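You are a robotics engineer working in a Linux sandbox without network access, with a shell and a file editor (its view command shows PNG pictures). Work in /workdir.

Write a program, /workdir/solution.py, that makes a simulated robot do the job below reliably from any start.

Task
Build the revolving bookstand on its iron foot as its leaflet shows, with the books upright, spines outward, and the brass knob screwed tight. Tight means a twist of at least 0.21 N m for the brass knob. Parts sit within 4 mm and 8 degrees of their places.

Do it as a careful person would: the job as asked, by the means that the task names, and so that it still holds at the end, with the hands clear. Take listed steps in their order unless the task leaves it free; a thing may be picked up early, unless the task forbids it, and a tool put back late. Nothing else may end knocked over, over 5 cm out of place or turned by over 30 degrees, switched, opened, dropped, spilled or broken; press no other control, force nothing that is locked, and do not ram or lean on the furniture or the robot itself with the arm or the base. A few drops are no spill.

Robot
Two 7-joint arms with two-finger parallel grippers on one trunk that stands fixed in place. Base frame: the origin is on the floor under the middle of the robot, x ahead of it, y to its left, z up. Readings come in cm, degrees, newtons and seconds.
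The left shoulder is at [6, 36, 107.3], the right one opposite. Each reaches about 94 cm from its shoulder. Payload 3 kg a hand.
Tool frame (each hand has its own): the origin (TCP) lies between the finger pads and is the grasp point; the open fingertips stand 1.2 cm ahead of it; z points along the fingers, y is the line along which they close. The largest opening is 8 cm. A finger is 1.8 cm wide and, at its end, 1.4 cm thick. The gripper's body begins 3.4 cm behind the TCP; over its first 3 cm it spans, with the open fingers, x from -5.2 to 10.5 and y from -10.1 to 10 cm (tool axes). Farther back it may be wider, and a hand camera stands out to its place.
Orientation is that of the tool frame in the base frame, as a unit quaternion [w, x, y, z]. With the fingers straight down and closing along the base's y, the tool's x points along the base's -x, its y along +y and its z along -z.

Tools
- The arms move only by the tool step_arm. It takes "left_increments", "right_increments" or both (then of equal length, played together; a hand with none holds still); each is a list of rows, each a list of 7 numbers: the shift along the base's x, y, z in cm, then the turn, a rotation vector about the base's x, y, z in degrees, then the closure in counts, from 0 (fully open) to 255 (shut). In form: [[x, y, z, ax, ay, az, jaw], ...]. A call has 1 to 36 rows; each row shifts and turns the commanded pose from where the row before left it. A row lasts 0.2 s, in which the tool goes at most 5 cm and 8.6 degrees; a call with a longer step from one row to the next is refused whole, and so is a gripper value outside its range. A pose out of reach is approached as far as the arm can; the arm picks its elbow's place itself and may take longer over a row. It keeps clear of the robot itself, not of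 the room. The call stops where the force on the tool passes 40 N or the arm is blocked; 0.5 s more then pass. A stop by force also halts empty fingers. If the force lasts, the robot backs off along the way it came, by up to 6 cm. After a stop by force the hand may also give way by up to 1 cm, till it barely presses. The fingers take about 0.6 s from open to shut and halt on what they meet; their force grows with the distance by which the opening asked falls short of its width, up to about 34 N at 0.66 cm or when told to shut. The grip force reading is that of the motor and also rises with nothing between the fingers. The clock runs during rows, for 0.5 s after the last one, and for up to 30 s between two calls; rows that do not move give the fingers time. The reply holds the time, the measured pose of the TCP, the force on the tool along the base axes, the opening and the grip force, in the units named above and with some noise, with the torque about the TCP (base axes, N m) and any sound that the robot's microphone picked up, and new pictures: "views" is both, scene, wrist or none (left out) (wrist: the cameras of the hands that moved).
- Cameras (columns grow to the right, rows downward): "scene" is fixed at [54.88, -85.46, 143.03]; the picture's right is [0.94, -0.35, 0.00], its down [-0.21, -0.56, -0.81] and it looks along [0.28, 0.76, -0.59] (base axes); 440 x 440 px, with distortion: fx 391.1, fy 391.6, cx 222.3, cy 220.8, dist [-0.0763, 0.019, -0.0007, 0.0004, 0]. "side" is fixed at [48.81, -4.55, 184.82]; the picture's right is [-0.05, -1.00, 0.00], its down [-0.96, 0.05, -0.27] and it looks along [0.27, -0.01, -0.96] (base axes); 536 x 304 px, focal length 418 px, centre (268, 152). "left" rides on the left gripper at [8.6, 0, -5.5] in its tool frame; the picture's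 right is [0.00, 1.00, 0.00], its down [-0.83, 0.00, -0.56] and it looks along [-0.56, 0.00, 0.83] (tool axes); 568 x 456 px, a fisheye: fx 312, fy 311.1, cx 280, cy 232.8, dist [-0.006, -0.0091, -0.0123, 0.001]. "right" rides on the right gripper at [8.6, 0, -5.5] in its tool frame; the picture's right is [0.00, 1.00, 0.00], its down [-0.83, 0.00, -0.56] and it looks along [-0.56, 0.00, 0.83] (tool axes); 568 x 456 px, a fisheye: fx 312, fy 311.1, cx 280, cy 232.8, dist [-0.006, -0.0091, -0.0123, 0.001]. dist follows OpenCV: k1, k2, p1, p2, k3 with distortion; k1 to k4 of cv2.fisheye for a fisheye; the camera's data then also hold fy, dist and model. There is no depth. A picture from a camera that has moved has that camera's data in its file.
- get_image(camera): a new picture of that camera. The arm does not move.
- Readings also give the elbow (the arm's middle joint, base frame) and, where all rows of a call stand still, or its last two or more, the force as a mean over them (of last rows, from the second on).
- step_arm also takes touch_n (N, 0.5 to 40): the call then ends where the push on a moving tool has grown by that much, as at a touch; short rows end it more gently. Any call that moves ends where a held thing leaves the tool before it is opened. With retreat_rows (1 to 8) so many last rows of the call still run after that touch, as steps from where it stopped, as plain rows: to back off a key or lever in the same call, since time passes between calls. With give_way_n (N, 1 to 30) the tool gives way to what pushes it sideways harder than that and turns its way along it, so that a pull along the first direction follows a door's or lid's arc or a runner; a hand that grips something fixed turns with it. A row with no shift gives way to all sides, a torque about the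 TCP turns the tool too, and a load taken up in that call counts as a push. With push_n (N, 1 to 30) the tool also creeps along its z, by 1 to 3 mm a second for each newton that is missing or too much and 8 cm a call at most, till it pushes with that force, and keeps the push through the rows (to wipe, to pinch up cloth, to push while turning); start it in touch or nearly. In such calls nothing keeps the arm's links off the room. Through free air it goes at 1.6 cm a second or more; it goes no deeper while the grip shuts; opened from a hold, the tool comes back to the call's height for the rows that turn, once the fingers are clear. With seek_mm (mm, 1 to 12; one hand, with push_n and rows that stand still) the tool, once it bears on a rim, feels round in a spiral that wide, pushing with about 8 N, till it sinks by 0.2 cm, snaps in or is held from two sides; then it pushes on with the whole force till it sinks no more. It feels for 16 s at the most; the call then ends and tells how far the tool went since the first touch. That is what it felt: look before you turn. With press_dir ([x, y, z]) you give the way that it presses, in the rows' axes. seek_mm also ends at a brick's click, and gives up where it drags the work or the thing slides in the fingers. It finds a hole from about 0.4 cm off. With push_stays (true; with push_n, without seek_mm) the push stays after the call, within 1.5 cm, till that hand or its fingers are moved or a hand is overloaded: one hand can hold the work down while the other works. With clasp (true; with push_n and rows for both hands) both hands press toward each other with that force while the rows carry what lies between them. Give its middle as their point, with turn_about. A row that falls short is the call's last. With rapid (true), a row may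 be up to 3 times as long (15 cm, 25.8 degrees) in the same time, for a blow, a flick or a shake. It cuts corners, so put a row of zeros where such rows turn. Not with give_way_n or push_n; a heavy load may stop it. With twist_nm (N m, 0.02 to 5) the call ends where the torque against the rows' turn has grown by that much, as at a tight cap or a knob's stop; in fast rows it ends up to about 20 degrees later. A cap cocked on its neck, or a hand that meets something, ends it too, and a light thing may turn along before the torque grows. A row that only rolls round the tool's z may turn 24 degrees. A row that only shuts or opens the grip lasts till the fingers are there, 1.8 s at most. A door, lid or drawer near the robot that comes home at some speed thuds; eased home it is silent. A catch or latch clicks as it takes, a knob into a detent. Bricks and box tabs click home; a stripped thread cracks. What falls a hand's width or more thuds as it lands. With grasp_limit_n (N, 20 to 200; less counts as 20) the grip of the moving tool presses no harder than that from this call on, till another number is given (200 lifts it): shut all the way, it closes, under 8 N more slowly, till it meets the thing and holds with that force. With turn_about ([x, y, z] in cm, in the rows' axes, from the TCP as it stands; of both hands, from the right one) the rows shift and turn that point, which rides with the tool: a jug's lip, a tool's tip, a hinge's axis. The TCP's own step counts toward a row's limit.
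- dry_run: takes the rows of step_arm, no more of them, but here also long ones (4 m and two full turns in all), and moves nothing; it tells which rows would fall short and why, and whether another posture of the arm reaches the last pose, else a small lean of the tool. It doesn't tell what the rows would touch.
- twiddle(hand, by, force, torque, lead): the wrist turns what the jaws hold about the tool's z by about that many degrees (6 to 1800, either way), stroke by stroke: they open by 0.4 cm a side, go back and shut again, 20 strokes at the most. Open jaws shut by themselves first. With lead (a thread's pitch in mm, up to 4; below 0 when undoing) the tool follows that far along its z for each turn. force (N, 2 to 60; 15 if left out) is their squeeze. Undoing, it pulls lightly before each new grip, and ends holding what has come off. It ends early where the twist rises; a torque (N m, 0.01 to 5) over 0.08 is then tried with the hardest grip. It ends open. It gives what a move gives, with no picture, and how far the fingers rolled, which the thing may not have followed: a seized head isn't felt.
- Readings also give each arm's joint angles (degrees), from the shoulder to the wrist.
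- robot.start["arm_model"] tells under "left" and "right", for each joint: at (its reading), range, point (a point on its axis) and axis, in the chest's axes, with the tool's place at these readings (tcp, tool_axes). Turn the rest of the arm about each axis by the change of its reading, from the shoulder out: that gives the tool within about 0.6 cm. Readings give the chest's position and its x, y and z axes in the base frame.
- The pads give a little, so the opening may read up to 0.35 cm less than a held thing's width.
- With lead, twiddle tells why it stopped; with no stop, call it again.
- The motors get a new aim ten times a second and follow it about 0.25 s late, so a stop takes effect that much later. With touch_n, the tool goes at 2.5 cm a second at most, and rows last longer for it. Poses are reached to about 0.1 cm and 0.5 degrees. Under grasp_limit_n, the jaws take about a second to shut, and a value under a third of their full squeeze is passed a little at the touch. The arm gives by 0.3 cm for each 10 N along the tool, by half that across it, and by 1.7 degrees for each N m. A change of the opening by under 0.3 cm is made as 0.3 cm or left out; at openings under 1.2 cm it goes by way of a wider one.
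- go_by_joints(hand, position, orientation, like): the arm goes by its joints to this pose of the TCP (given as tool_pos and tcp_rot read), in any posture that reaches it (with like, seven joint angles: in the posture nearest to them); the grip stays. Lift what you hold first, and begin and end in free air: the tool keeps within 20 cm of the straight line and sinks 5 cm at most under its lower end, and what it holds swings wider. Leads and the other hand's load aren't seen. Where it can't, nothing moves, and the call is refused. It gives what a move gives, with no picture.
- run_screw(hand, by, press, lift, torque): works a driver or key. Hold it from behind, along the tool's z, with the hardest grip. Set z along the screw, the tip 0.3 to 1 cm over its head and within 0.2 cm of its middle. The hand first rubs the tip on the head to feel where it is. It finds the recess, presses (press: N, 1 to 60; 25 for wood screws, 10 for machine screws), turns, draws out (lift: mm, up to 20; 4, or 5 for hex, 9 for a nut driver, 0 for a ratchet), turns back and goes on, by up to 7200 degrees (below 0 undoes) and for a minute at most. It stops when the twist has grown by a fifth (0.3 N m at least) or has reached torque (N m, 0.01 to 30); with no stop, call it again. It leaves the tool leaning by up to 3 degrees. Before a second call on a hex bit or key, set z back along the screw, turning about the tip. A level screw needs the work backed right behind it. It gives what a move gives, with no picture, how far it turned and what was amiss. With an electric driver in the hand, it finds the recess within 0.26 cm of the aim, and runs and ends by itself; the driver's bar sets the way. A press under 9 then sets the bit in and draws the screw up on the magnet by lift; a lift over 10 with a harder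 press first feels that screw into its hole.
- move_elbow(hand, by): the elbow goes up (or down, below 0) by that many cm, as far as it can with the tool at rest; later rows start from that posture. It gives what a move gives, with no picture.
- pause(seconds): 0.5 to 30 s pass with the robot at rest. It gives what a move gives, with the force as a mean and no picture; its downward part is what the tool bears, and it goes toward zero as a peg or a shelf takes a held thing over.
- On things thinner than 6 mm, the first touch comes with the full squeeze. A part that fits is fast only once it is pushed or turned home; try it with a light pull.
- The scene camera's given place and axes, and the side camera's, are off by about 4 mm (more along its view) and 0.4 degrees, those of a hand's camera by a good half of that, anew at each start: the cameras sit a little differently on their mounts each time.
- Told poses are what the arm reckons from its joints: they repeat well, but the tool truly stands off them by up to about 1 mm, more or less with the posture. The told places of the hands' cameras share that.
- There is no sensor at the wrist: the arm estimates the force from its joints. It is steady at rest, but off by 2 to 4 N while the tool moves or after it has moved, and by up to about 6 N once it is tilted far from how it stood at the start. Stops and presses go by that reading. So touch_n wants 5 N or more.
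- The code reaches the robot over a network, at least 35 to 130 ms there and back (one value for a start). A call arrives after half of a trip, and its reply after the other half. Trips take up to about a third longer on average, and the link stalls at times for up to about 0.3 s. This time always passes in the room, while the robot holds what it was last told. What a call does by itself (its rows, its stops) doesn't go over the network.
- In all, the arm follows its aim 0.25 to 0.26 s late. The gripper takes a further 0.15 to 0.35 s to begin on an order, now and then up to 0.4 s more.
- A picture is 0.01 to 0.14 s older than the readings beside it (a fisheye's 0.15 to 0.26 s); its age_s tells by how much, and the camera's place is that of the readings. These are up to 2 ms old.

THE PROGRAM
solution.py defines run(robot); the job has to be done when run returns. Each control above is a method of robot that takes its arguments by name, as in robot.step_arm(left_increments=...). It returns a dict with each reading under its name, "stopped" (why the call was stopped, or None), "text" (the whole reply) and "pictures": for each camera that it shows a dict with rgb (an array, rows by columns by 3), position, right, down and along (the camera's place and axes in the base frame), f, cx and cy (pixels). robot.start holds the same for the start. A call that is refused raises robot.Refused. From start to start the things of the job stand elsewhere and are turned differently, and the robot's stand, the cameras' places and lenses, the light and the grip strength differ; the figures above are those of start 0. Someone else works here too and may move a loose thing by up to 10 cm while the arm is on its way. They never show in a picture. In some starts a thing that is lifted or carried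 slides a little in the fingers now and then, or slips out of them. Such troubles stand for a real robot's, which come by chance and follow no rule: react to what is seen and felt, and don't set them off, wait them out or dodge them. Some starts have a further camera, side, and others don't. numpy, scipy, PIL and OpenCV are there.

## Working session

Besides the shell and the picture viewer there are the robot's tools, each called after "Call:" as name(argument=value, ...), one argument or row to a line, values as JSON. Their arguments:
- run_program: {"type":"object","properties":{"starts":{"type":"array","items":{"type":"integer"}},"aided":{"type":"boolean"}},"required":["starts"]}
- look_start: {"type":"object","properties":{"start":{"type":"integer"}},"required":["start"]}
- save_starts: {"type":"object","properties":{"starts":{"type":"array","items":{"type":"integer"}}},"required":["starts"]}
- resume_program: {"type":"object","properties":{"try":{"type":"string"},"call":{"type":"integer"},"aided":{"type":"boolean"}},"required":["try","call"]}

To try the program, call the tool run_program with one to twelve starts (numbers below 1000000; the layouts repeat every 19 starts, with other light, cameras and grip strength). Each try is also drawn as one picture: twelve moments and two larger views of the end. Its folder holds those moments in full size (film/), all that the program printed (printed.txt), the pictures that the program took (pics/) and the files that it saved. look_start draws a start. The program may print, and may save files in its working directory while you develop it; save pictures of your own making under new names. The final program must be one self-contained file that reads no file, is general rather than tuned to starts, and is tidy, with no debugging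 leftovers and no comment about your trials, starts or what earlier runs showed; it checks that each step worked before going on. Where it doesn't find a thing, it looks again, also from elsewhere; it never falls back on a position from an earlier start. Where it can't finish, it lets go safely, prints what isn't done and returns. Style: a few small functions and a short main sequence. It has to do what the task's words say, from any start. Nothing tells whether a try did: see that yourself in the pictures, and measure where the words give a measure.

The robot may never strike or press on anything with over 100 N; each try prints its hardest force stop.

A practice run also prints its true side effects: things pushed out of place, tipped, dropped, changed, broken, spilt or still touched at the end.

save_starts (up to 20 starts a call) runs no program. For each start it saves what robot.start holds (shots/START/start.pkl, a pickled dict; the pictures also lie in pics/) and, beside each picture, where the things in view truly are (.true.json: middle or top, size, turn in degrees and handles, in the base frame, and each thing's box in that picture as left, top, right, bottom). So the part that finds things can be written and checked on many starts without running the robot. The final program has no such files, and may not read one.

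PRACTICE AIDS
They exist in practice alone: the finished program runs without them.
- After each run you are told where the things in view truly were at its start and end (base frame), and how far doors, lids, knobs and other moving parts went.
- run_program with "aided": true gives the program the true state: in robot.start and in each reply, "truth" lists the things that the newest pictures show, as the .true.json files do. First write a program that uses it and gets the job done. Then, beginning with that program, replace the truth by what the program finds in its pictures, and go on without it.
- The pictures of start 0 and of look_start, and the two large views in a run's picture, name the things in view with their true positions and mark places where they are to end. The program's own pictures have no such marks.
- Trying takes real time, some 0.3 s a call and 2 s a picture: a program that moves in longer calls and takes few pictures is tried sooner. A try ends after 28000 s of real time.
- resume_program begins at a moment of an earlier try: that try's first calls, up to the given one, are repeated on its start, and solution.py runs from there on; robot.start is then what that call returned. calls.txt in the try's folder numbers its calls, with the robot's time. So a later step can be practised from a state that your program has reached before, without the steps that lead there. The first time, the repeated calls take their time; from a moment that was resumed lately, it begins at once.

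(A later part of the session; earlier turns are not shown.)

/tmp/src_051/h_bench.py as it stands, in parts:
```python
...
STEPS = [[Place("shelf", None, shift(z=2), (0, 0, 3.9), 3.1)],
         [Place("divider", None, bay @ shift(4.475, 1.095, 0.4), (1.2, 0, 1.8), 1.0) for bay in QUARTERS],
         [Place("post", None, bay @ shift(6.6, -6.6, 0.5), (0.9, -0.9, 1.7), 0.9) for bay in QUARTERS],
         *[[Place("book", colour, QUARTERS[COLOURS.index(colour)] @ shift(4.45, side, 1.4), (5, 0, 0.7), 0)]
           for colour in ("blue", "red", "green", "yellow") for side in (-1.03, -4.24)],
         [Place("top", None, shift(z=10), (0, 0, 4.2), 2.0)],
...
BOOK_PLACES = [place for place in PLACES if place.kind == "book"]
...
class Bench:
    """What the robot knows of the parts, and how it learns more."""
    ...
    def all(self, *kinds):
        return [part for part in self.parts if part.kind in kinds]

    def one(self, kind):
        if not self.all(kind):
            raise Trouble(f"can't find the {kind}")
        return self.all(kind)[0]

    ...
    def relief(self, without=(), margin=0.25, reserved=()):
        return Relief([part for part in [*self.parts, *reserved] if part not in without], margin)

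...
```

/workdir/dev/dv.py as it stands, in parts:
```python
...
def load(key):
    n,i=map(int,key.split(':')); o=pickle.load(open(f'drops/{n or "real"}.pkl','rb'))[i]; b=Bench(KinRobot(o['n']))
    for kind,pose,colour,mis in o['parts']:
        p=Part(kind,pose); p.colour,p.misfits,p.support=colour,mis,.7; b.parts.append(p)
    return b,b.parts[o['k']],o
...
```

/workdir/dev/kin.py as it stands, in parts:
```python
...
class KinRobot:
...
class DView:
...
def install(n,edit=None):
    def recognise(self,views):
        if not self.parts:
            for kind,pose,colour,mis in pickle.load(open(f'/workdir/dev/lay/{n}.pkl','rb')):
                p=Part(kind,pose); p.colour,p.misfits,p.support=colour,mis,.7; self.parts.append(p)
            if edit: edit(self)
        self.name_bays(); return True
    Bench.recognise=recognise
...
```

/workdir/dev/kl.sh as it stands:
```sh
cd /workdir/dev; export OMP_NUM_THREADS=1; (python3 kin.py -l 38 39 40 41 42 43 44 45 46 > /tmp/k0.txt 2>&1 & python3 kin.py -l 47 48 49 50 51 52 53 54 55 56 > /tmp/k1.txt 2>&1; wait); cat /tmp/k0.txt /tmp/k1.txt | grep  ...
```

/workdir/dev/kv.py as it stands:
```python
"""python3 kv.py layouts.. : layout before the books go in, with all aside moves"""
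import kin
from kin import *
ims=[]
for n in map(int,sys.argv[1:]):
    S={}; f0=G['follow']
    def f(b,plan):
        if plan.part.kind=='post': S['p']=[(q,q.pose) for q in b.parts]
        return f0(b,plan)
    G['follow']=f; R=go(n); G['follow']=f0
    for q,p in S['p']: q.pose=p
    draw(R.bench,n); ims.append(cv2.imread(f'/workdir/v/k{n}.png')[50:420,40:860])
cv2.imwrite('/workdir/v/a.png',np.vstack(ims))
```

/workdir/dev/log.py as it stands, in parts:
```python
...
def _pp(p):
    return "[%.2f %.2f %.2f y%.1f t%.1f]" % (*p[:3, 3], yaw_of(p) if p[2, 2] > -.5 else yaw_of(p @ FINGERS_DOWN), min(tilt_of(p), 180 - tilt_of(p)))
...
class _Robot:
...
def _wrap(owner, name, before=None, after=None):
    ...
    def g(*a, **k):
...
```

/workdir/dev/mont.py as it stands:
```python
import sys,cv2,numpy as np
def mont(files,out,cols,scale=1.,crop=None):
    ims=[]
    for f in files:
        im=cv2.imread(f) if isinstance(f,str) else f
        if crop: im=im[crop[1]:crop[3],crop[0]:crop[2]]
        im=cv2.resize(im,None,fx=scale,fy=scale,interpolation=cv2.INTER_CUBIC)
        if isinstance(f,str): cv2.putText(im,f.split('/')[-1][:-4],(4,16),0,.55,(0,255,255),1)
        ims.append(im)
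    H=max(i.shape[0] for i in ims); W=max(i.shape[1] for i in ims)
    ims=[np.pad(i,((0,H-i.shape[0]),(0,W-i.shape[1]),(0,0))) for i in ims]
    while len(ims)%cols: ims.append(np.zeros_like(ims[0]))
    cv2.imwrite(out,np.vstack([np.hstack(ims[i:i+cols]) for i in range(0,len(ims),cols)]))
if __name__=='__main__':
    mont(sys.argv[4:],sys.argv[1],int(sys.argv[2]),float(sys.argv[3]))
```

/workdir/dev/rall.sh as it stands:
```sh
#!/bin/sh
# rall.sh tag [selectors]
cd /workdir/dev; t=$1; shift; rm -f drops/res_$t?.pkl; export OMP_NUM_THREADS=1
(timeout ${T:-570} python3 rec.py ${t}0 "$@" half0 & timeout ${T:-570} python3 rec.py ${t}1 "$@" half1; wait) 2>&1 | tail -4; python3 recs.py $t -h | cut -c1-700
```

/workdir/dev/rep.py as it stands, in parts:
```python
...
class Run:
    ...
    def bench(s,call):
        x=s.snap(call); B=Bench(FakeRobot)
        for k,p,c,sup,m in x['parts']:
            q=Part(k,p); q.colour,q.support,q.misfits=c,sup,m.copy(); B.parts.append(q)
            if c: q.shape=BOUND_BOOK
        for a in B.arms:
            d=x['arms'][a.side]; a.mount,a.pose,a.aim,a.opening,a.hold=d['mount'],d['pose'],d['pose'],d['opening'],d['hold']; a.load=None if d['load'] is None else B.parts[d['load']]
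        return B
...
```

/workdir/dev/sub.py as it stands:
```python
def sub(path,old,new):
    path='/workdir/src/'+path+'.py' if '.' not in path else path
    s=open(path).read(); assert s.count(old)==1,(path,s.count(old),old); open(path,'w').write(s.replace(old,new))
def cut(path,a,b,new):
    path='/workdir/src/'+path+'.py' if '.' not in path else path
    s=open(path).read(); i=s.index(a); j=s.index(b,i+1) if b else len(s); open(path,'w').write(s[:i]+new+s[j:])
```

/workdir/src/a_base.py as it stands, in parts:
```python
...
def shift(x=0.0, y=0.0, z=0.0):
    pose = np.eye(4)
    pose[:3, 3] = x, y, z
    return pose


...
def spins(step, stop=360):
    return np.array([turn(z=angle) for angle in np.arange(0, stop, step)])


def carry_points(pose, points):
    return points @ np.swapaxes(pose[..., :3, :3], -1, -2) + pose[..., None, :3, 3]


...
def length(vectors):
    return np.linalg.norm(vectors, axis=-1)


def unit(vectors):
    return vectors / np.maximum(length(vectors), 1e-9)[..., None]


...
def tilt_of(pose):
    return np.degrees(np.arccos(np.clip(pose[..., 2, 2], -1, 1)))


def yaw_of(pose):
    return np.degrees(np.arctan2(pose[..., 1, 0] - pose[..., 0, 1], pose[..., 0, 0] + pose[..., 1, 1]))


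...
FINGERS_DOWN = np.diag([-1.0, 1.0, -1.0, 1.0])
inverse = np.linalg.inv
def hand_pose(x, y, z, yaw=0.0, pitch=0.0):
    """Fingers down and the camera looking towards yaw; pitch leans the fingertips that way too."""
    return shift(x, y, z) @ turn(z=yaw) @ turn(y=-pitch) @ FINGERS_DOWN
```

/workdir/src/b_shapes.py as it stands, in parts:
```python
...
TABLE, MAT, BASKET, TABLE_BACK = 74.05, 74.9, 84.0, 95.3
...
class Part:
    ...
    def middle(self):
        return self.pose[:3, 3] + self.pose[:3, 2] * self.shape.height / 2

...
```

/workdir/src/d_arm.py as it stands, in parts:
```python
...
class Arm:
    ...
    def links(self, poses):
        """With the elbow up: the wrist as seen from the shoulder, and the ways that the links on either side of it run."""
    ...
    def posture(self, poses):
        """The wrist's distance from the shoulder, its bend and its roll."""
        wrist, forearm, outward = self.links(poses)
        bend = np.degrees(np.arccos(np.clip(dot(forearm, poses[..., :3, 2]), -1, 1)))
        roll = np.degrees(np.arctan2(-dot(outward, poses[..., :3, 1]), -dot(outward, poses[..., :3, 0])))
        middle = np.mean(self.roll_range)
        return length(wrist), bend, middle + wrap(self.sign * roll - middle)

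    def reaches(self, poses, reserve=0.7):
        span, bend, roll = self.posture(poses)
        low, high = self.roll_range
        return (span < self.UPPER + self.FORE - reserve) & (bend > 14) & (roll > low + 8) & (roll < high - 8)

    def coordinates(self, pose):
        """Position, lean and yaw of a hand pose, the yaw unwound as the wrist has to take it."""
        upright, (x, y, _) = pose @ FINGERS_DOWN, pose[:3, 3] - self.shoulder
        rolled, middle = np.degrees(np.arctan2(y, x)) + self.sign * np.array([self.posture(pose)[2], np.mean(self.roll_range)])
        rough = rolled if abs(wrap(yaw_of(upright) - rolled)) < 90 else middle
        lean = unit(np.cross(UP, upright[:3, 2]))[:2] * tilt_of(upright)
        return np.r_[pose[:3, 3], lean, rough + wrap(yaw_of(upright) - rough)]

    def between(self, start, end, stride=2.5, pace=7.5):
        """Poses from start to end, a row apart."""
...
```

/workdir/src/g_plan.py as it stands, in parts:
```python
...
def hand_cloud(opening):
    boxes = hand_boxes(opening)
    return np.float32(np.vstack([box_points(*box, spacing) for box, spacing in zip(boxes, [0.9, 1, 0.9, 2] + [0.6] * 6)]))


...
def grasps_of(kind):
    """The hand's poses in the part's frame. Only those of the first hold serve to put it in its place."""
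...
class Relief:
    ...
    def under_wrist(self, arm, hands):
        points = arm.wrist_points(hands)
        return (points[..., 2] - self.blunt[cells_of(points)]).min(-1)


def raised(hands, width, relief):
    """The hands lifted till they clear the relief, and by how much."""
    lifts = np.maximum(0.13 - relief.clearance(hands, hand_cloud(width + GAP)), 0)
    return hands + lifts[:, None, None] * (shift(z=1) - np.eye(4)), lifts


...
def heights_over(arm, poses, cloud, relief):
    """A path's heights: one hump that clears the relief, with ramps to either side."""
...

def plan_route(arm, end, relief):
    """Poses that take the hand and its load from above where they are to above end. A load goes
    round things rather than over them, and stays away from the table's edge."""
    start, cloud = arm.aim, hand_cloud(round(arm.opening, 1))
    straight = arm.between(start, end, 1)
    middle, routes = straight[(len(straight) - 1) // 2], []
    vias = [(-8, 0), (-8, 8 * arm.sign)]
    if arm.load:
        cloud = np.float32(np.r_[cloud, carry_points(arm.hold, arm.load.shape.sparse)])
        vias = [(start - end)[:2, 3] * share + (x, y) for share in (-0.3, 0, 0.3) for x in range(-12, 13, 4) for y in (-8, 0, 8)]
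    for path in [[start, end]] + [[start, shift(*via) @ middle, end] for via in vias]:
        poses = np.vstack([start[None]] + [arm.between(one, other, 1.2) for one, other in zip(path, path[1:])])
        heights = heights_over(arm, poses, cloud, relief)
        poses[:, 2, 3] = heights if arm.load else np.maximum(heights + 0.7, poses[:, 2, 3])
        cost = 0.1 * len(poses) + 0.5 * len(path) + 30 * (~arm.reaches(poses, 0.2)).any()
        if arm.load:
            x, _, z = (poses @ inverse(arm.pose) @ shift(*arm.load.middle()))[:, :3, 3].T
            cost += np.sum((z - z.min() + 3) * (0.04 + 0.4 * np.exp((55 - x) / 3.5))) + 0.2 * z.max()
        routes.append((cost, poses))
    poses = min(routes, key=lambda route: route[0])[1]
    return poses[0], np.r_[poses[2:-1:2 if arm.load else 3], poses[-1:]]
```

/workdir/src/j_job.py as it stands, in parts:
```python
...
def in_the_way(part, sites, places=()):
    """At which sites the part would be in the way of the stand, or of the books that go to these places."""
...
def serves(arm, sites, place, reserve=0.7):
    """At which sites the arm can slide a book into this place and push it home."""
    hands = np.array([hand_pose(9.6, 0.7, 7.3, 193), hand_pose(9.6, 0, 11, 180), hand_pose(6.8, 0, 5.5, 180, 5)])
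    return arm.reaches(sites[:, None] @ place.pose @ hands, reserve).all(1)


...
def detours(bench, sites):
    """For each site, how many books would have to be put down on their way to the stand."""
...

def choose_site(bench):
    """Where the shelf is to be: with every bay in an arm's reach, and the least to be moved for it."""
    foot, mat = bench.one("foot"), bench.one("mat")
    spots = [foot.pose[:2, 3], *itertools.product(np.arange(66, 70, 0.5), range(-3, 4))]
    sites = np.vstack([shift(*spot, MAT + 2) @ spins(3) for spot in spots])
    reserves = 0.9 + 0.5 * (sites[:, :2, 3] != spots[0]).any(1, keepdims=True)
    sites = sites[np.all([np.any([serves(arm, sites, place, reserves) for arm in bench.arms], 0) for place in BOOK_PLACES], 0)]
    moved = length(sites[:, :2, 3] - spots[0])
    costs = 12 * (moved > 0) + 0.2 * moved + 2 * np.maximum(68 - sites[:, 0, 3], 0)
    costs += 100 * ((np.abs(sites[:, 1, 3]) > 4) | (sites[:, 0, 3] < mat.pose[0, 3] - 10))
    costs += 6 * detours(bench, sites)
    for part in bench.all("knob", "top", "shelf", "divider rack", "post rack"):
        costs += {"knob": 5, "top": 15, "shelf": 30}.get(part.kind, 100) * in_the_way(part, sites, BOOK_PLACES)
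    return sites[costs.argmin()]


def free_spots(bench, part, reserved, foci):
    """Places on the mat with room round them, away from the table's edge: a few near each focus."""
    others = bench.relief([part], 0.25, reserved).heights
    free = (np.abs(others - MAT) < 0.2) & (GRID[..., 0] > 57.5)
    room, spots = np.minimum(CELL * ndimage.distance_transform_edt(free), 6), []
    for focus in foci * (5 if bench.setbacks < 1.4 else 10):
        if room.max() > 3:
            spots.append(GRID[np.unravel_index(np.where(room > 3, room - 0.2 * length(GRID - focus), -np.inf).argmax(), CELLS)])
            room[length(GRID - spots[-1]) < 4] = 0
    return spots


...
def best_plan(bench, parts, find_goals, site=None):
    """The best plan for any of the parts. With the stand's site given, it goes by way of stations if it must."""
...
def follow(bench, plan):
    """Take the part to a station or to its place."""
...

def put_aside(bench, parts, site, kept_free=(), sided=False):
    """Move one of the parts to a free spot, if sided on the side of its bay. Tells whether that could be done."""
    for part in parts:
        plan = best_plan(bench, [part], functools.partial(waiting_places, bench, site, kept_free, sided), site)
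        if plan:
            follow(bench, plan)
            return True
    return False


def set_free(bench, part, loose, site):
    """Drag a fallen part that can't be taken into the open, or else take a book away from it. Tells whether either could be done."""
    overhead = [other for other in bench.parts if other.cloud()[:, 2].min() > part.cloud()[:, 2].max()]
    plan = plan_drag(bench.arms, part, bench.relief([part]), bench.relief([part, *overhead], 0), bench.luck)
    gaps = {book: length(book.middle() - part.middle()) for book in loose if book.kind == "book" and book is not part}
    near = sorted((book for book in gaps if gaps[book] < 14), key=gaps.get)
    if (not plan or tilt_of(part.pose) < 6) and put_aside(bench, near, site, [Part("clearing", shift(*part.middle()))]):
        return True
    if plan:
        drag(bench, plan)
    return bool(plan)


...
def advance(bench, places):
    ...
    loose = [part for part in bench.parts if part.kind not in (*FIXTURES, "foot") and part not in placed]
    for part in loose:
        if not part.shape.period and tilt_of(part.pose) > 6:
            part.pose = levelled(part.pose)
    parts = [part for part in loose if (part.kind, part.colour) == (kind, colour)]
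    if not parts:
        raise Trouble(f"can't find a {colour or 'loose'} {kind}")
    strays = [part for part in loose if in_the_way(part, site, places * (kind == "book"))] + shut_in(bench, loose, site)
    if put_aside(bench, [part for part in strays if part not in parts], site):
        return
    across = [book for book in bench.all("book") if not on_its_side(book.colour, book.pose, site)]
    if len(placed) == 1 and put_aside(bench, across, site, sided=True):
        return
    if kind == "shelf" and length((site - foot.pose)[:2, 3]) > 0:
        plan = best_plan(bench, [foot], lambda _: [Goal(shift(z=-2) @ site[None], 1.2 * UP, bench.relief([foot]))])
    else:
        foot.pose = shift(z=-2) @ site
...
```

```bash
cd /workdir/dev && cat > _e.py <<'E'
from sub import *
cut('j_job','def choose_site','def free_spots','''def choose_site(bench):
    """Where the shelf is to be: with every bay in reach of the arm on its side, every slot in reach of
    the arm next to the dividers, and the least to be moved for it."""
    foot, mat = bench.one("foot"), bench.one("mat")
    spots = [foot.pose[:2, 3], *itertools.product(np.arange(66, 70, 0.5), range(-4, 5))]
    sites = np.vstack([shift(*spot, MAT + 2) @ spins(1.5) for spot in spots])
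    for place in BOOK_PLACES:
        reserves = 0.9 + 0.5 * (sites[:, :2, 3] != spots[0]).any(1, keepdims=True)
        sites = sites[np.where((sites @ place.pose)[:, 1, 0] > 0, *(serves(arm, sites, place, reserves) for arm in bench.arms))]
    moved, fitter = length(sites[:, :2, 3] - spots[0]), bench.arms[int(bench.one("divider").pose[1, 3] < 0)]
    costs = 12 * (moved > 0) + 0.2 * moved + 5 * np.maximum(68.5 - sites[:, 0, 3], 0) + 6 * detours(bench, sites)
    costs += 100 * ((np.abs(sites[:, 1, 3]) > 5) | (sites[:, 0, 3] < mat.pose[0, 3] - 10))
    costs += sum(20 * ~fitter.reaches(sites @ place.pose @ hand_pose(0, 0, 9.4, 180)) for place in STEPS[1])
    for part in bench.all("knob", "top", "shelf", "divider rack", "post rack"):
        costs += {"knob": 5, "top": 15, "shelf": 30}.get(part.kind, 100) * in_the_way(part, sites, BOOK_PLACES)
    return sites[costs.argmin()]


''')
cut('j_job','def put_aside','def set_free','''def put_aside(bench, parts, site, kept_free=(), sided=False):
    """Move one of the parts to a free spot, if sided on the side of its bay. Tells whether that could be done."""
    plan = best_plan(bench, parts, functools.partial(waiting_places, bench, site, kept_free, sided), site)
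    if plan:
        follow(bench, plan)
    return bool(plan)


''')
sub('j_job','''    if (not plan or tilt_of(part.pose) < 6) and put_aside(bench, near, site, [Part("clearing", shift(*part.middle()))]):''','''    clearing = [Part("clearing", shift(*part.middle()))]
    if (not plan or tilt_of(part.pose) < 6) and any(put_aside(bench, [book], site, clearing) for book in near):''')
sub('j_job','''[part for part in strays if part not in parts], site):''','''[part for part in loose if part in strays and part not in parts], site):''')
E
python3 _e.py; sh kl.sh
```

```text
38 cpu 38 carried 266 site [69. -4.] 60 Rb~ Rb~ Rfoo~ Lshe Rb~ Rb~(15) DD~(15) Rdiv Rp Rp Rp(15) Rp Lb Lb Lb Lb~ Lb Rb Rb Rb Rb Rtop(15) Rkno
39 cpu 49 carried 276 site [69. -3.] 58 Rb~ Rb~ Rkno~(15) Rfoo~(15) Lshe(15) Rb~(15) Rb~ DD Rp Rp Rp(15) Rp Lb Lb~ Lb Lb Lb Rb Rb Rb Rb~ Rb Rtop Lkno
40 cpu 38 carried 263 site [68. -4.] 146 Rb~ Lb~ Rfoo~ Lshe(15) Rb~(15) Rb~(15) DD Rp Rp Rp Rp(15) Rb Rb Lb Lb Lb Lb Rb Rb~(30) Rb Rtop Rkno
41 cpu 36 carried 254 site [69. -2.] 147 Rb~ Rb~ Rfoo~(15) Lshe Rb~ Rb~(15) DD Rp Rp Rp(15) Rp Rb Rb Lb Lb Lb Lb Rb Rb Rtop(15) Rkno
42 cpu 44 carried 270 site [69. -3.] 148 Rb~ Lb~ Rb~ Rfoo~ Lshe(15) Rb~(15) DD Rp Rp Rp(15) Rp Rb Rb~ Rb Lb Lb Lb Rb~ Lb Rb Rb Rtop Rkno
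43 cpu 43 carried 252 site [69. -2.] 147 Rb~ Lb~ Rb~ Rfoo~(15) Lshe Rb~ Lb~(15) DD Rp Rp Rp(15) Rp Rb Rb Lb Lb Lb Lb Rb Rb Rtop Rkno
44 cpu 35 carried 271 site [69. -2.] -33 Rb~ Rfoo~ Lshe Lb~ Rb~(30) Rb~(30) DD Rp Rp Rp(15) Rp Lb~(15) Lb Lb Rb Rb~ Rb Rb Rb~(15) Rb Lb Lb Rtop Rkno
45 cpu 38 carried 258 site [68. -4.] -114 Rb~ Rb~ Rfoo~(30) Lshe(15) Rb~ Rb~(15) DD Rp Rp Rp(15) Rp Rb Rb~ Rb Rb Rb Lb Lb Lb Lb Rtop Rkno
46 cpu 37 carried 264 site [69. -3.] 58 Rb~ Rfoo~(15) Lshe Rb~ Lb~ Rb~(30) DD Rp Rp Rp(15) Rp Lb Rb Lb Lb Rb Rb~ Rb Rb Rb Rtop(15) Rkno~(15) Rkno
47 cpu 39 carried 269 site [68.5  2. ] -132 Lb~ Rfoo~ Rb~ Lshe Rb~(30) Rb~ Lb~(30) DD Rp Rp Rp(15) Rp Rb Rb Rb Rb Lb~ Lb Lb Lb Lb Rtop(15) Rkno
48 cpu 55 carried 308 site [69. -4.] 60 Lb~ Rb~ Lkno~(15) Rfoo~(30) Lshe Rb~ Rb~(15) Rb~(15) DD~ Rdiv(15) Rp Rp Rp(15) Rp Lb Lb~ Lb~ Lb Lb Lb Rb Rb~(15) Rb Rb Rb Rtop Lkno
49 cpu 52 carried 270 site [69. -3.] 58 Rb~ Rb~ Lkno~ Rfoo~(30) Lshe Rb~ Lb~(30) DD Rp Rp Rp(15) Rp Lb Lb Lb Lb Rb Rb Rb Rb~ Rb Rtop(15) Lkno
50 cpu 55 carried 271 site [69. -2.] -121 Lb~ Rb~ Rfoo~(30) Lshe Lkno~(15) Lb~ Rb~(15) Lb~(30) DD Rp Rp Rp(15) Rp Rb Rb Rb Rb Lb Lb Lb Lb Rtop(15) Lkno
51 cpu 40 carried 272 site [69. -4.] 60 Rb~ Rb~ Rfoo~(15) Lshe Rb~ Rb~(15) Lb~(15) DD~(15) Ldiv~(30) Rdiv(15) Rp Rp Rp(15) Rp Lb Lb Lb Lb Rb Rb Rb Rb Rtop Rkno
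52 cpu 36 carried 263 site [69. -2.] 57 Rb~ Rb~(60) Rfoo~ Lshe Lb~ Lb~(30) DD Rp Rp Rp(15) Rp Lb Lb Lb Lb Rb Rb Rb Rb Rtop(15) Rkno
    HIT ('carry>travel', 'right', 'unreachable', 'span') 3
53 cpu 47 carried 272 site [69. -4.] 60 Rb~ Lb~ Rb~(30) Rb~ Rfoo~ Lshe Rb~ Rb~(15) DD~(15) Rdiv(15) Rp Rp Rp(15) Rp Lb Lb Lb Lb Rb Rb Rb Rb Rtop(15) Lkno
54 cpu 38 carried 293 site [69. -2.] 57 Rfoo~(30) Lshe Rb~(15) Rb~ DD Rp Rp Rp(15) Rp Lb Lb~ Lb Lb Lb~ Lb Rb Lb~ Rb Lb~ Rb Rb~ Rb Rtop(15) Rkno
55 cpu 36 carried 282 site [68.5  3. ] 46 Lb~ Rb~ Rfoo~ Lshe Rb~(30) Lb~(45) DD Rp Rp Rp(15) Rp Lb Lb~ Lb Lb Lb Rb Rb Rb~(30) Rb Rb Rtop(15) Rkno
    HIT ('pick>travel', 'left', 'unreachable', 'roll') 13
    HIT ('pick', 'left', 'unreachable', 'roll') 7
    HIT ('pick', 'left', 'hand', 'bk') 16
    HIT ('pick>travel', 'right', 'unreachable', 'roll') 5
56 cpu 33 carried 270 site [69. -4.] 60 Rb~ Rfoo~ Lshe Rb~ Lb~ Lb~ DD~(15) Rdiv(15) Rp Rp Rp(15) Rp Lb~(15) Lb Lb Lb Lb Rb Rb Rb Rb Rtop Rkno
```

```bash
cd /workdir/dev && python3 kin.py -r -v 55 2>&1 | grep -E -A3 "45|30" | grep -v "ok " | cut -c1-200 | head -20; grep -n "def check" -A3 kin.py | cut -c200-500; python3 - <<'E'
import pickle
s=pickle.load(open('/workdir/shots/0/start.pkl','rb'))
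for k,v in s['arm_model']['left'].items(): print(k,v)
E
```

```text
Lboo:aside cost 2.9 [64.26 13.45 75.01] -> [66.5 29.5 74.9] t=52
Rboo:aside cost 3.5 [65.86  3.11 75.  ] -> [ 60.75 -19.25  74.9 ] t=73
Rfoo:aside cost 0.2 [78.41 -6.4  75.02] -> [68.5  3.  74.9] t=104
Rboo:aside(30) cost 7.5 [ 63.98 -43.93  74.89] -> [72.75 19.5  74.9 ] t=162
Lboo:aside(45) cost 13.6 [ 71.27 -19.55  74.97] -> [84.5  13.75 74.9 ] t=193
    ['Lboo:aside(45)'] pick>travel left [65.41 -4.07 94.01] yaw -188 lean 36 [  55.2   15.5 -204.2]
    ['Lboo:aside(45)'] pick left [ 70.04 -17.71  83.93] yaw 161 lean 45 [ 69.   15.7 112. ]
    ['Lboo:aside(45)'] carry left [ 71.27 -19.55  83.41] yaw 124 lean 45 [69.  13.7 97.8]
    ['Lboo:aside(45)'] carry>travel left [ 71.27 -19.55  83.41] yaw 124 lean 45 [69.  13.7 97.8]
--
Rboo:aside(30) cost 18.3 [59.51 -4.58 74.98] -> [ 71.25 -14.75  74.9 ] t=768
    ['Rboo:aside(30)'] carry>travel right [ 70.59 -18.23  83.51] yaw 144 lean 28 [  54.6   13.5 -192.8]
    ['Rboo:ok'] pick>travel right [ 68.48 -16.78  85.6 ] yaw 151 lean 30 [ 57.7  14.7 118.9]
Rtop:ok(15) cost -10.2 [ 85.48 -23.01  74.92] -> [68.5  3.  86.9] t=971
--
55 cpu 37 sim 1143 carried 282 calls 450 pics 171 site [68.5  3. ] 46 aside Lboo0 Rboo0 Rfoo0 Rboo1 Lboo1 Lboo10 Rboo15
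    HIT ('pick>travel', 'left', 'unreachable', 'roll') 13
    HIT ('pick>travel', 'left', 'unreachable', 'bend') 26
    HIT ('pick>travel', 'left', 'unreachable', 'bend', 'roll') 1


oordinates(p)[5],180-tilt_of(p)),np.round(arm.posture(p),1))
not arm.roll_range[0]+8<arm.posture(p)[2]<arm.roll_range[1]-8)) if b]))
at [18.41, 1.79, 5.39, 124.32, -0.34, 53.97, 23.82]
range [[-164.0, 164.0], [-99.0, 99.0], [-164.0, 164.0], [6.0, 174.0], [-164.0, 164.0], [-33.0, 179.0], [-209.0, 119.0]]
point [[6.0, 36.0, 0.0], [6.0, 36.0, 0.0], [6.94, 35.69, 31.58], [14.48, 32.36, 31.33], [47.3, 17.83, 15.36], [47.3, 17.83, 15.36], [55.33, 14.28, 4.65]]
axis [[0.0, 0.0, -1.0], [0.3159, 0.9488, 0.0], [-0.0297, 0.0099, -0.9995], [0.4036, 0.9149, -0.0029], [-0.7385, 0.3277, 0.5893], [0.4068, 0.9135, 0.0019], [0.0004, -0.0023, 1.0]]
slides [False, False, False, False, False, False, False]
tcp [55.33, 14.3, -5.35]
tool_axes [[-1.0, 0.0032, 0.0005], [0.0032, 1.0, 0.0023], [-0.0004, 0.0023, -1.0]]
```

```bash
cd /workdir/dev && cat > _e.py <<'E'
from sub import *
sub('d_arm','''        low, high = self.roll_range
        return (span < self.UPPER + self.FORE - reserve) & (bend > 14) & (roll > low + 8) & (roll < high - 8)
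''','''        (low, high), spare = self.roll_range, 8 + 2 * np.maximum(32 - bend, 0)
        return (span < self.UPPER + self.FORE - reserve) & (bend > 14) & (roll > low + spare) & (roll < high - spare)
''')
sub('j_job','''place.pose @ hand_pose(0, 0, 9.4, 180)) for''','''place.pose @ hand_pose(1.2, 0, 11, 180), 1.2) for''')
E
python3 _e.py; cat > _b.py <<'E'
import kin
from kin import *
n=52; install(n); R=KinRobot(n); b=Bench(R); b.recognise([])
q=max(b.all('book'),key=lambda q:q.pose[0,3]); g=grasps_of('book'); print(q.pose[:3,3],yaw_of(q.pose))
H=q.pose@g.poses; rel=b.relief([q])
for a in b.arms:
    for i in np.nonzero(a.reaches(H)&(tilt_of(H)>118))[0]:
        if g.poses[i][2,3]>6: print(a.side,g.poses[i][:3,3],g.widths[i],round(180-tilt_of(H[i])),np.round(a.posture(H[i])),rel.under_wrist(a,H[i]).round(1),raised(H[i:i+1],g.widths[i],rel)[1])
print([(p.kind,p.pose[:2,3].round()) for p in b.parts if length(p.middle()-q.middle())<20])
E
python3 _b.py | cut -c1-250
```

```text
[88.24 -0.45 74.88] 86.07643418495427
left [0.  0.  6.5] 5.5 60 [  71.   17. -112.] 1.8 [0.]
left [0.  0.  6.5] 5.5 60 [71. 17. 68.] 1.8 [1.44]
right [0.  0.  6.5] 5.5 60 [ 71.  24. -86.] 3.0 [0.]
right [0.  0.  6.5] 5.5 60 [71. 24. 94.] 3.0 [1.44]
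[('shelf', array([81., 15.])), ('foot', array([74., -5.])), ('book', array([88., -0.])), ('mat', array([73., -7.])), ('table', array([75., -7.]))]
```

```bash
cd /workdir/dev && cat > _e.py <<'E'
from sub import *
sub('d_arm','''    def coordinates(self''','''    def drawn_in(self, poses):
        """The poses, those that are too far away shifted towards the shoulder."""
        poses = poses.copy()
        for _ in range(2):
            wrist = self.links(poses)[0]
            poses[:, :2, 3] -= unit(wrist[:, :2]) * np.maximum(length(wrist) + 0.35 - self.UPPER - self.FORE, 0)[:, None]
        return poses

    def coordinates(self''')
cut('g_plan','def plan_route',None,'''def risk_of(middles):
    """How bad it would be if a load fell anywhere along this path: the worse the higher it is, and the nearer the table's edge."""
    x, _, z = middles.T
    return np.sum((z - z.min() + 3) * (0.04 + 0.4 * np.exp((55 - x) / 3.5))) + 0.2 * z.max()


def plan_route(arm, end, relief):
    """Poses that take the hand and its load from above where they are to above end."""
    start, cloud = arm.aim, hand_cloud(round(arm.opening, 1))
    straight = arm.between(start, end, 1)
    middle, routes = straight[(len(straight) - 1) // 2], []
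    vias = [hand_pose(*middle[:3, 3], yaw_of(middle @ FINGERS_DOWN))]
    if arm.load:
        cloud = np.float32(np.r_[cloud, carry_points(arm.hold, arm.load.shape.sparse)])
        vias += [shift(*(start - end)[:2, 3] * share + (x, y)) @ middle
                 for share in (-0.3, 0, 0.3) for x in range(-12, 13, 4) for y in (-8, 0, 8)]
    for path in [[start, end]] + [[start, via, end] for via in vias]:
        poses = arm.drawn_in(np.vstack([start[None]] + [arm.between(one, other, 1.2) for one, other in zip(path, path[1:])]))
        heights = heights_over(arm, poses, cloud, relief)
        poses[:, 2, 3] = heights if arm.load else np.maximum(heights + 0.7, poses[:, 2, 3])
        cost = 0.1 * len(poses) + 0.5 * len(path) + 10 * np.sqrt(np.sum(~arm.reaches(poses, -0.5)))
        if arm.load:
            cost += risk_of((poses @ inverse(arm.pose) @ shift(*arm.load.middle()))[:, :3, 3])
        routes.append((cost, poses))
    poses = arm.drawn_in(min(routes, key=lambda route: route[0])[1])
    return poses[0], np.r_[poses[2:-1:2 if arm.load else 3], poses[-1:]]
''')
E
python3 _e.py; sh kl.sh
```

```text
38 cpu 36 carried 256 site [68.5 -0. ] 51 Rb~ Rfoo~ Lshe Rb~ Rb~(15) DD Rp Rp Rp(15) Rp Lb~ Lb Rb Lb Lb Rb Rb Rb~ Rb Rb Rtop(15) Rkno
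39 cpu 55 carried 282 site [69. -2.] 57 Rb~ Rb~ Rkno~(15) Rfoo~(15) Lshe(15) Rb~(15) Lb~(15) DD Rp Rp Rp(15) Rp Lb~ Lb Lb Lb Lb Rb Rb Rb Rb~ Rb Rtop Lkno~(15) Lkno
40 cpu 38 carried 260 site [68. -4.] 146 Rb~ Lb~ Rfoo~ Lshe(15) Rb~(15) Rb~(15) DD Rp Rp Rp Rp(15) Rb Rb Lb Lb Lb Lb Rb Rb~(30) Rb Rtop Rkno
41 cpu 37 carried 255 site [69. -2.] 147 Rb~ Rb~ Rfoo~(15) Lshe Rb~ Rb~(15) DD Rp Rp Rp(15) Rp Rb Rb Lb Lb Lb Lb Rb Rb Rtop(15) Rkno
42 cpu 43 carried 273 site [68.5 -3. ] 152 Rb~ Lb~ Rb~ Rfoo~ Lshe(15) Rb~(15) Rb~ DD Rp Rp Rp(15) Rp Rb Rb Lb Lb~ Lb Lb Lb~ Lb Rb Rb Rtop Rkno
43 cpu 43 carried 252 site [69. -2.] 147 Rb~ Lb~ Rb~ Rfoo~(15) Lshe Rb~ Lb~(15) DD Rp Rp Rp(15) Rp Rb Rb Lb Lb Lb Lb Rb Rb Rtop Rkno
44 cpu 34 carried 269 site [69. -2.] -33 Rb~ Rfoo~ Lshe Lb~ Rb~(30) Rb~(30) DD Rp Rp Rp(15) Rp Lb~(15) Lb Lb Rb Rb~ Rb Rb Rb~(15) Rb Lb Lb Rtop Rkno
45 cpu 36 carried 257 site [68. -4.] -114 Rb~ Rb~ Rfoo~(30) Lshe(15) Rb~ Rb~(15) DD Rp Rp Rp(15) Rp Rb Rb~ Rb Rb Rb Lb Lb Lb Lb Rtop Rkno
46 cpu 36 carried 263 site [69. -2.] 57 Rb~ Rfoo~(15) Lshe Lb~ Rb~ Rb~(30) DD Rp Rp Rp(15) Rp Lb Lb Lb Lb Rb Rb~ Rb Rb Rb Rtop(15) Rkno~(15) Rkno
47 cpu 41 carried 268 site [68.5  2. ] -132 Lb~ Rfoo~ Rb~ Lshe Rb~(30) Rb~ Lb~(30) DD Rp Rp Rp(15) Rp Rb Rb Rb Rb Lb~ Lb Lb Lb Lb Rtop(15) Rkno
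48 cpu 53 carried 295 site [68.5 -3. ] 56 Lb~ Rb~ Lkno~(15) Rfoo~(30) Lshe Lb~ Rb~ Rb~(15) DD Rp Rp Rp(15) Rp Lb Lb~ Lb Lb Lb Rb Rb~(15) Rb Rb Rb Rtop Lkno
49 cpu 49 carried 273 site [68.5 -3. ] 57 Rb~ Rb~ Lkno~ Rfoo~(30) Lshe Lb~ Lb~(30) DD Rp Rp Rp(15) Rp Lb Lb Lb Lb Rb Rb Rb Rb~ Rb Rtop(15) Lkno
50 cpu 52 carried 270 site [69. -2.] -121 Lb~ Rb~ Rfoo~(30) Lshe Lkno~(15) Lb~ Rb~(15) Lb~(30) DD Rp Rp Rp(15) Rp Rb Rb Rb Rb Lb Lb Lb Lb Rtop(15) Lkno
51 cpu 39 carried 271 site [69. -2.] 57 Rb~ Rb~ Rfoo~(15) Lshe Lb~ Lb~ Rb~(15) DD Rp Rp Rp(15) Rp Lb Lb Lb Lb Rb Rb Rb Rb Rtop Rkno
52 cpu 39 carried 261 site [69. -2.] 57 Rb~ Rb~(60) Rfoo~ Lshe Lb~ Lb~(30) DD Rp Rp Rp(15) Rp Lb Lb Lb Lb Rb Rb Rb Rb Rtop(15) Rkno
53 cpu 49 carried 266 site [68.5 -3. ] 56 Rb~ Lb~ Rb~(30) Rb~ Rfoo~ Lshe Rb~ Rb~(15) DD Rp Rp Rp(15) Rp Lb Lb Lb Lb Rb Rb Rb Rb Rtop(15) Lkno
54 cpu 39 carried 290 site [69. -2.] 57 Rfoo~(30) Lshe Rb~(15) Rb~ DD Rp Rp Rp(15) Rp Lb Lb~ Lb Lb Lb~ Lb Rb Lb~ Rb Lb~ Rb Rb~ Rb Rtop(15) Rkno
55 cpu 38 carried 287 site [68.5  3. ] 46 Lb~ Rb~ Rfoo~ Lshe Rb~(30) Lb~(30) DD Rp Rp Rp(15) Rp Lb~ Lb Lb~ Lb Lb Lb Rb Rb Rb~(30) Rb Rb Rtop(15) Rkno
    HIT ('carry>travel', 'right', 'unreachable') 3
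    HIT ('pick>travel', 'right', 'unreachable') 2
56 cpu 33 carried 258 site [69. -2.] 57 Rb~ Rfoo~ Lshe Lb~ Lb~ Rb~(15) DD Rp Rp Rp(15) Rp Rb Lb Lb Lb Rb Rb Rb Rb Rtop Rkno
```

```bash
cd /workdir/dev && cat log.py | cut -c1-200; cat t5.py st.py lg.sh build.sh | cut -c1-220
```

```text
# ======== DEV LOGGING ========
import pickle as _pk, traceback as _tb, time as _time, sys as _sys
np.set_printoptions(precision=2, suppress=True, linewidth=200)
_L = open("log.txt", "w"); _S = {"t": 0, "call": 0, "pic": 0, "depth": 0, "bench": None, "snaps": [], "truth": []}
def _log(*a):
    _L.write("%4.0f c%d %s%s\n" % (_S["t"], _S["call"], " " * _S["depth"], " ".join(map(str, a)))); _L.flush()
def _pp(p):
    return "[%.2f %.2f %.2f y%.1f t%.1f]" % (*p[:3, 3], yaw_of(p) if p[2, 2] > -.5 else yaw_of(p @ FINGERS_DOWN), min(tilt_of(p), 180 - tilt_of(p)))
def _snap(tag, view=None):
    b = _S["bench"]
    _S["snaps"].append(dict(tag=tag, call=_S["call"], pic=_S["pic"], t=_S["t"], parts=[(q.kind, q.pose, q.colour, q.support, q.misfits.copy()) for q in b.parts], truth=_S["truth"],
        arms={a.side: dict(mount=a.mount, pose=a.pose, opening=a.opening, hold=a.hold, load=b.parts.index(a.load) if a.load in b.parts else None) for a in b.arms}))
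class _Robot:
    def __init__(s, r):
        s.r, s.Refused, s.start = r, r.Refused, dict(r.start)
        if "_ARM_MODEL" in globals(): s.start.setdefault("arm_model", _ARM_MODEL)
    def __getattr__(s, name):
        def call(**k):
            rep = getattr(s.r, name)(**k); _S["call"] += 1
            if _S["call"] > globals().get("_MAX_CALLS", 1500): raise _Stop()
            _S["t"] = rep.get("time", _S["t"]) or _S["t"]
            if rep.get("truth"):
                _S["truth"] = rep["truth"]; _S.setdefault("truths", []).append((_S["call"], rep["truth"]))
            if name == "get_image":
                _S["pic"] += 1; _S.setdefault("pics", []).append(dict(call=_S["call"], side=k["camera"], hand={a.side: (a.pose, a.opening) for a in _S["bench"].arms}[k["camera"]]))
            elif name == "step_arm":
                side = "left" if "left_increments" in k else "right"
                heard = [l for l in rep["text"].split("\n") if "heard" in l]
                heard += [l[l.index("row"):] for l in rep["text"].split("\n") if "out of reach" in l]
                J = rep[side + "_joint angles"]; _S.setdefault("joints", []).append((_S["call"], side, J, rep[side + "_tool_pos"]))
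                if rep["stopped"] or heard or _S.get("verbose"): _log("  *", side[0], len(k[side + "_increments"]), (rep["stopped"] or "").split("; the commanded")[0].replace("the force on the tool ch
            else:
                _log("  *", name, k, rep["stopped"], [l for l in rep["text"].split("\n") if "heard" in l or "roll" in l])
            return rep
        return call
def _wrap(owner, name, before=None, after=None):
    f = getattr(owner, name) if owner else globals()[name]
    def g(*a, **k):
        if before: _log(name, before(*a, **k))
        _S["depth"] += 1
        try: r = f(*a, **k)
        except Trouble as e:
            if before and not getattr(e, "logged", 0): e.logged = 1; _log("!!", name, e)
            raise
        finally: _S["depth"] -= 1
        if after: _log(" ->", name, after(r, *a, **k)); _snap(name)
        return r
    setattr(owner, name, g) if owner else globals().__setitem__(name, g)
def _truth(q, back=0):
    T = _S["truth"] + [x for c, t in _S.get("truths", []) if back and c > _S["call"] - back for x in t]
    c = [x for x in T if q.kind in x["name"]]
    if not c: return ""
    x = min(c, key=lambda x: length(q.middle() - x["centre"])); d = q.middle() - x["centre"]
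    return "T%s" % d if length(d) < 3 else ""
def _desc(q, back=0): return "%s %s s%.2f/%.0f %s" % (q, _pp(q.pose), q.support, q.seen, _truth(q, back))
def _hold(arm):
    if not arm.load: return ""
    return "dhold %s" % np.round(np.r_[(arm.hold - _S["hold0"])[:3, 3], step_between(_S["hold0"], arm.hold)[3:]], 2)
def _rel(bench, arm, base):
    places = [p for p in PLACES if p.kind == arm.load.kind]
    r = min((inverse(base.pose @ p.pose) @ arm.load.pose for p in places), key=lambda r: length(r[:2, 3]))
    return "rel %s" % _pp(r)
def _pick_after(r, bench, plan):
    _S["hold0"] = plan.arm.hold
    return "%s o%.2f %s" % (r, plan.arm.opening, _pp(plan.arm.pose))
_wrap(None, "follow", lambda b, p: "%s %s %s cost %.1f %s -> %s" % (p.arm.side, p.part, "PLACE" if p.goal.place else "ASIDE", p.cost, _pp(p.part.pose), _pp(p.pose)))
_wrap(None, "pick", lambda b, p: "w%.1f" % p.width, _pick_after)
_wrap(None, "look_at_load", None, lambda r, b, a: "s%.2f/%.0f %s" % (a.load.support, a.load.seen, _hold(a)))
_wrap(None, "sight", None, lambda r, b, a, base: "%s | %s" % (_desc(base), _rel(b, a, base)))
_wrap(None, "steer", None, lambda r, a, pose: "err %s" % step_between(a.load.pose, pose))
if "height_over" in globals(): _wrap(None, "height_over", None, lambda r, b, a, base, seat: "%.2f" % r[0])
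for _n in ("insert", "slide_in", "push_home", "turn_stand", "screw_on", "set_down", "let_go", "steady_stand"):
    if _n in globals(): _wrap(None, _n, lambda *a, **k: "")
_wrap(Bench, "follow_shelf", None, lambda r, b, *a: _desc(b.one("shelf"))) if globals().get("_FS") else 0
_wrap(Bench, "check", None, lambda r, b, a, q, p: _desc(q))
_wrap(Bench, "confirm", None, lambda r, b, a, q, *p: _desc(q))
_wrap(Bench, "recognise", lambda b, v: "%d views" % len(v), lambda r, b, v: "%s placed %d; weak/tilted: %s" % (r, len(b.placed()), "; ".join(_desc(q, 26) for q in b.parts if q.support < SURE - .05 or 
class _Stop(Exception): pass
_let_go = let_go
def let_go(bench, *a):
    _log("TROUBLE", _sys.exc_info()[1])
    _S["troubles"] = _S.get("troubles", 0) + 1
    if _S["troubles"] > globals().get("_MAX_TROUBLES", 0): raise _Stop()
    return _let_go(bench, *a)
_init = Bench.__init__
def _binit(self, robot): _init(self, robot); _S["bench"] = self
Bench.__init__ = _binit
_run = run
def run(robot):
    t0 = _time.process_time()
    try: (globals().get("dev_run") or _run)(_Robot(robot))
    except _Stop: _log("STOPPED at trouble")
    except BaseException: _log(_tb.format_exc()); raise
    finally:
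        _log("END cpu %.0f pics %d" % (_time.process_time() - t0, _S["pic"]))
        if _S["bench"]: _snap("end")
        _pk.dump(dict(snaps=_S["snaps"], pics=_S.get("pics"), truths=_S.get("truths"), joints=_S.get("joints")), open("state.pkl", "wb"))
_MAX_TROUBLES = 5
"""attempt heights per part: st.py RUN"""
import sys,glob,re
for d in sorted(glob.glob(f'/workdir/runs/{sys.argv[1]}*')):
    out=[]
    for l in open(d+'/log.txt'):
        m=re.search(r'follow (\w)\w+ (?:(\w)\w+ )?(\w+) (PLACE|ASIDE)',l)
        if m: out.append(' '+m[1].upper()+(m[2].upper() if m[2] else m[3][:2])+('~' if m[4]=='ASIDE' else ''))
        m=re.search(r'height_over ([-.\d]+)',l)
        if m and float(m[1])>.29: out.append('(%.1f)'%float(m[1]))
        if 'TOUCH' in l and out and re.match(r' [LR][RGBY]',[o for o in out if o[0]==' '][-1]): out.append('!')
        if 'TROUBLE' in l: out.append('<%s %s>'%(l.split()[1],l.split('TROUBLE')[1].strip()[:46]))
        if 'heard' in l: out.append('<%s %s>'%(l.split()[1],l.split('heard:')[1].split('[')[0].strip()))
        m=re.search(r'recognise (\d+) views',l)
        if m: out.append(' v'+m[1])
        if 'END' in l or 'Error' in l: out.append(' '+l.strip())
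    print(d.split('/')[-1][4:],''.join(out)[:900])
#!/bin/sh
# usage: [W=width N=maxlines X=exclude G=include S=skip] lg.sh run  -> compact log (capped)
sed 's/the force on the tool changed by as much as was asked; the commanded pose now lies on the row.s line, as far along as the tool got/TOUCH/; s/stopped in //; s/ ([a-z]* hand)://; s/  */ /g' $(ls -d /workdir/runs/$1*
#!/bin/sh
# usage: dev/build.sh out [extra files]
out=$1; shift; cd /workdir; cat src/[a-z]_*.py "$@" > $out
```

```bash
cd /workdir/dev && export OMP_NUM_THREADS=1; cp -r ../src /tmp/src_pre54; (python3 drop.py 38 39 40 41 42 43 44 45 46 > /tmp/d0.txt 2>&1 & python3 drop.py 47 48 49 50 51 52 53 54 55 56 > /tmp/d1.txt 2>&1; wait); cat > _b.py <<'E'
from off import *
np.set_printoptions(precision=0,suppress=True)
C=collections.Counter(); F=collections.Counter()
for n in range(38,57):
    for i,o in enumerate(pickle.load(open(f'drops/{n}.pkl','rb'))):
        k,pose=o['parts'][o['k']][:2]; C[k]+=1
        if Part(k,pose).cloud()[:,2].min()<73: F[k]+=1; print(f'{n}:{i}',k,o['held'][:3,3],o['doing'][-6:],end=' | ')
print(C,F)
E
python3 _b.py
```

```text
39:0 book [60. 10. 76.] carry | 39:24 book [63.  6. 79.] ide_in | 40:6 post [58. -6. 79.] travel | 41:10 book [61.  4. 79.] ide_in | 42:11 post [58. -6. 79.] travel | 42:24 book [61.  2. 79.] ide_in | 46:11 post [59. -4. 79.] travel | 47:4 top [68.  2. 91.] travel | 47:13 book [62.  9. 79.] ide_in | 48:10 divider [81. 35. 86.] travel | 50:15 top [ 86. -25.  76.] carry | 51:13 book [60.  5. 79.] travel | 52:22 post [59. -4. 79.] travel | Counter({'book': 282, 'divider': 97, 'post': 90, 'top': 37, 'knob': 28, 'shelf': 22, 'foot': 14}) Counter({'book': 6, 'post': 4, 'top': 2, 'divider': 1})
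```

```bash
cd /workdir/dev && python3 - <<'E'
from sub import *
sub('log.py','''_wrap(None, "pick",''','''_wrap(None, "drag", lambda b, p: "DRAG %s %s %s -> %s touch %s" % (p.arm.side, p.part, _pp(p.part.pose), _pp(p.part.pose @ p.poses[-1]), _pp(p.part.pose @ p.touch)))
_wrap(None, "pick",''')
sub('log.py','''lambda b, p: "w%.1f" % p.width''','''lambda b, p: "w%.1f s%.1f g%s" % (p.width, p.spread, p.grasp[:3, 3])''')
sub('st.py','''        if 'TROUBLE' in l''','''        if 'DRAG' in l: out.append(' DRAG')
        if 'TROUBLE' in l''')
E
sh build.sh solution.py dev/log.py dev/t5.py; (T=3000 nohup sh rall.sh c > /tmp/rall_c.txt 2>&1 &)
```

```text
(no output)
```

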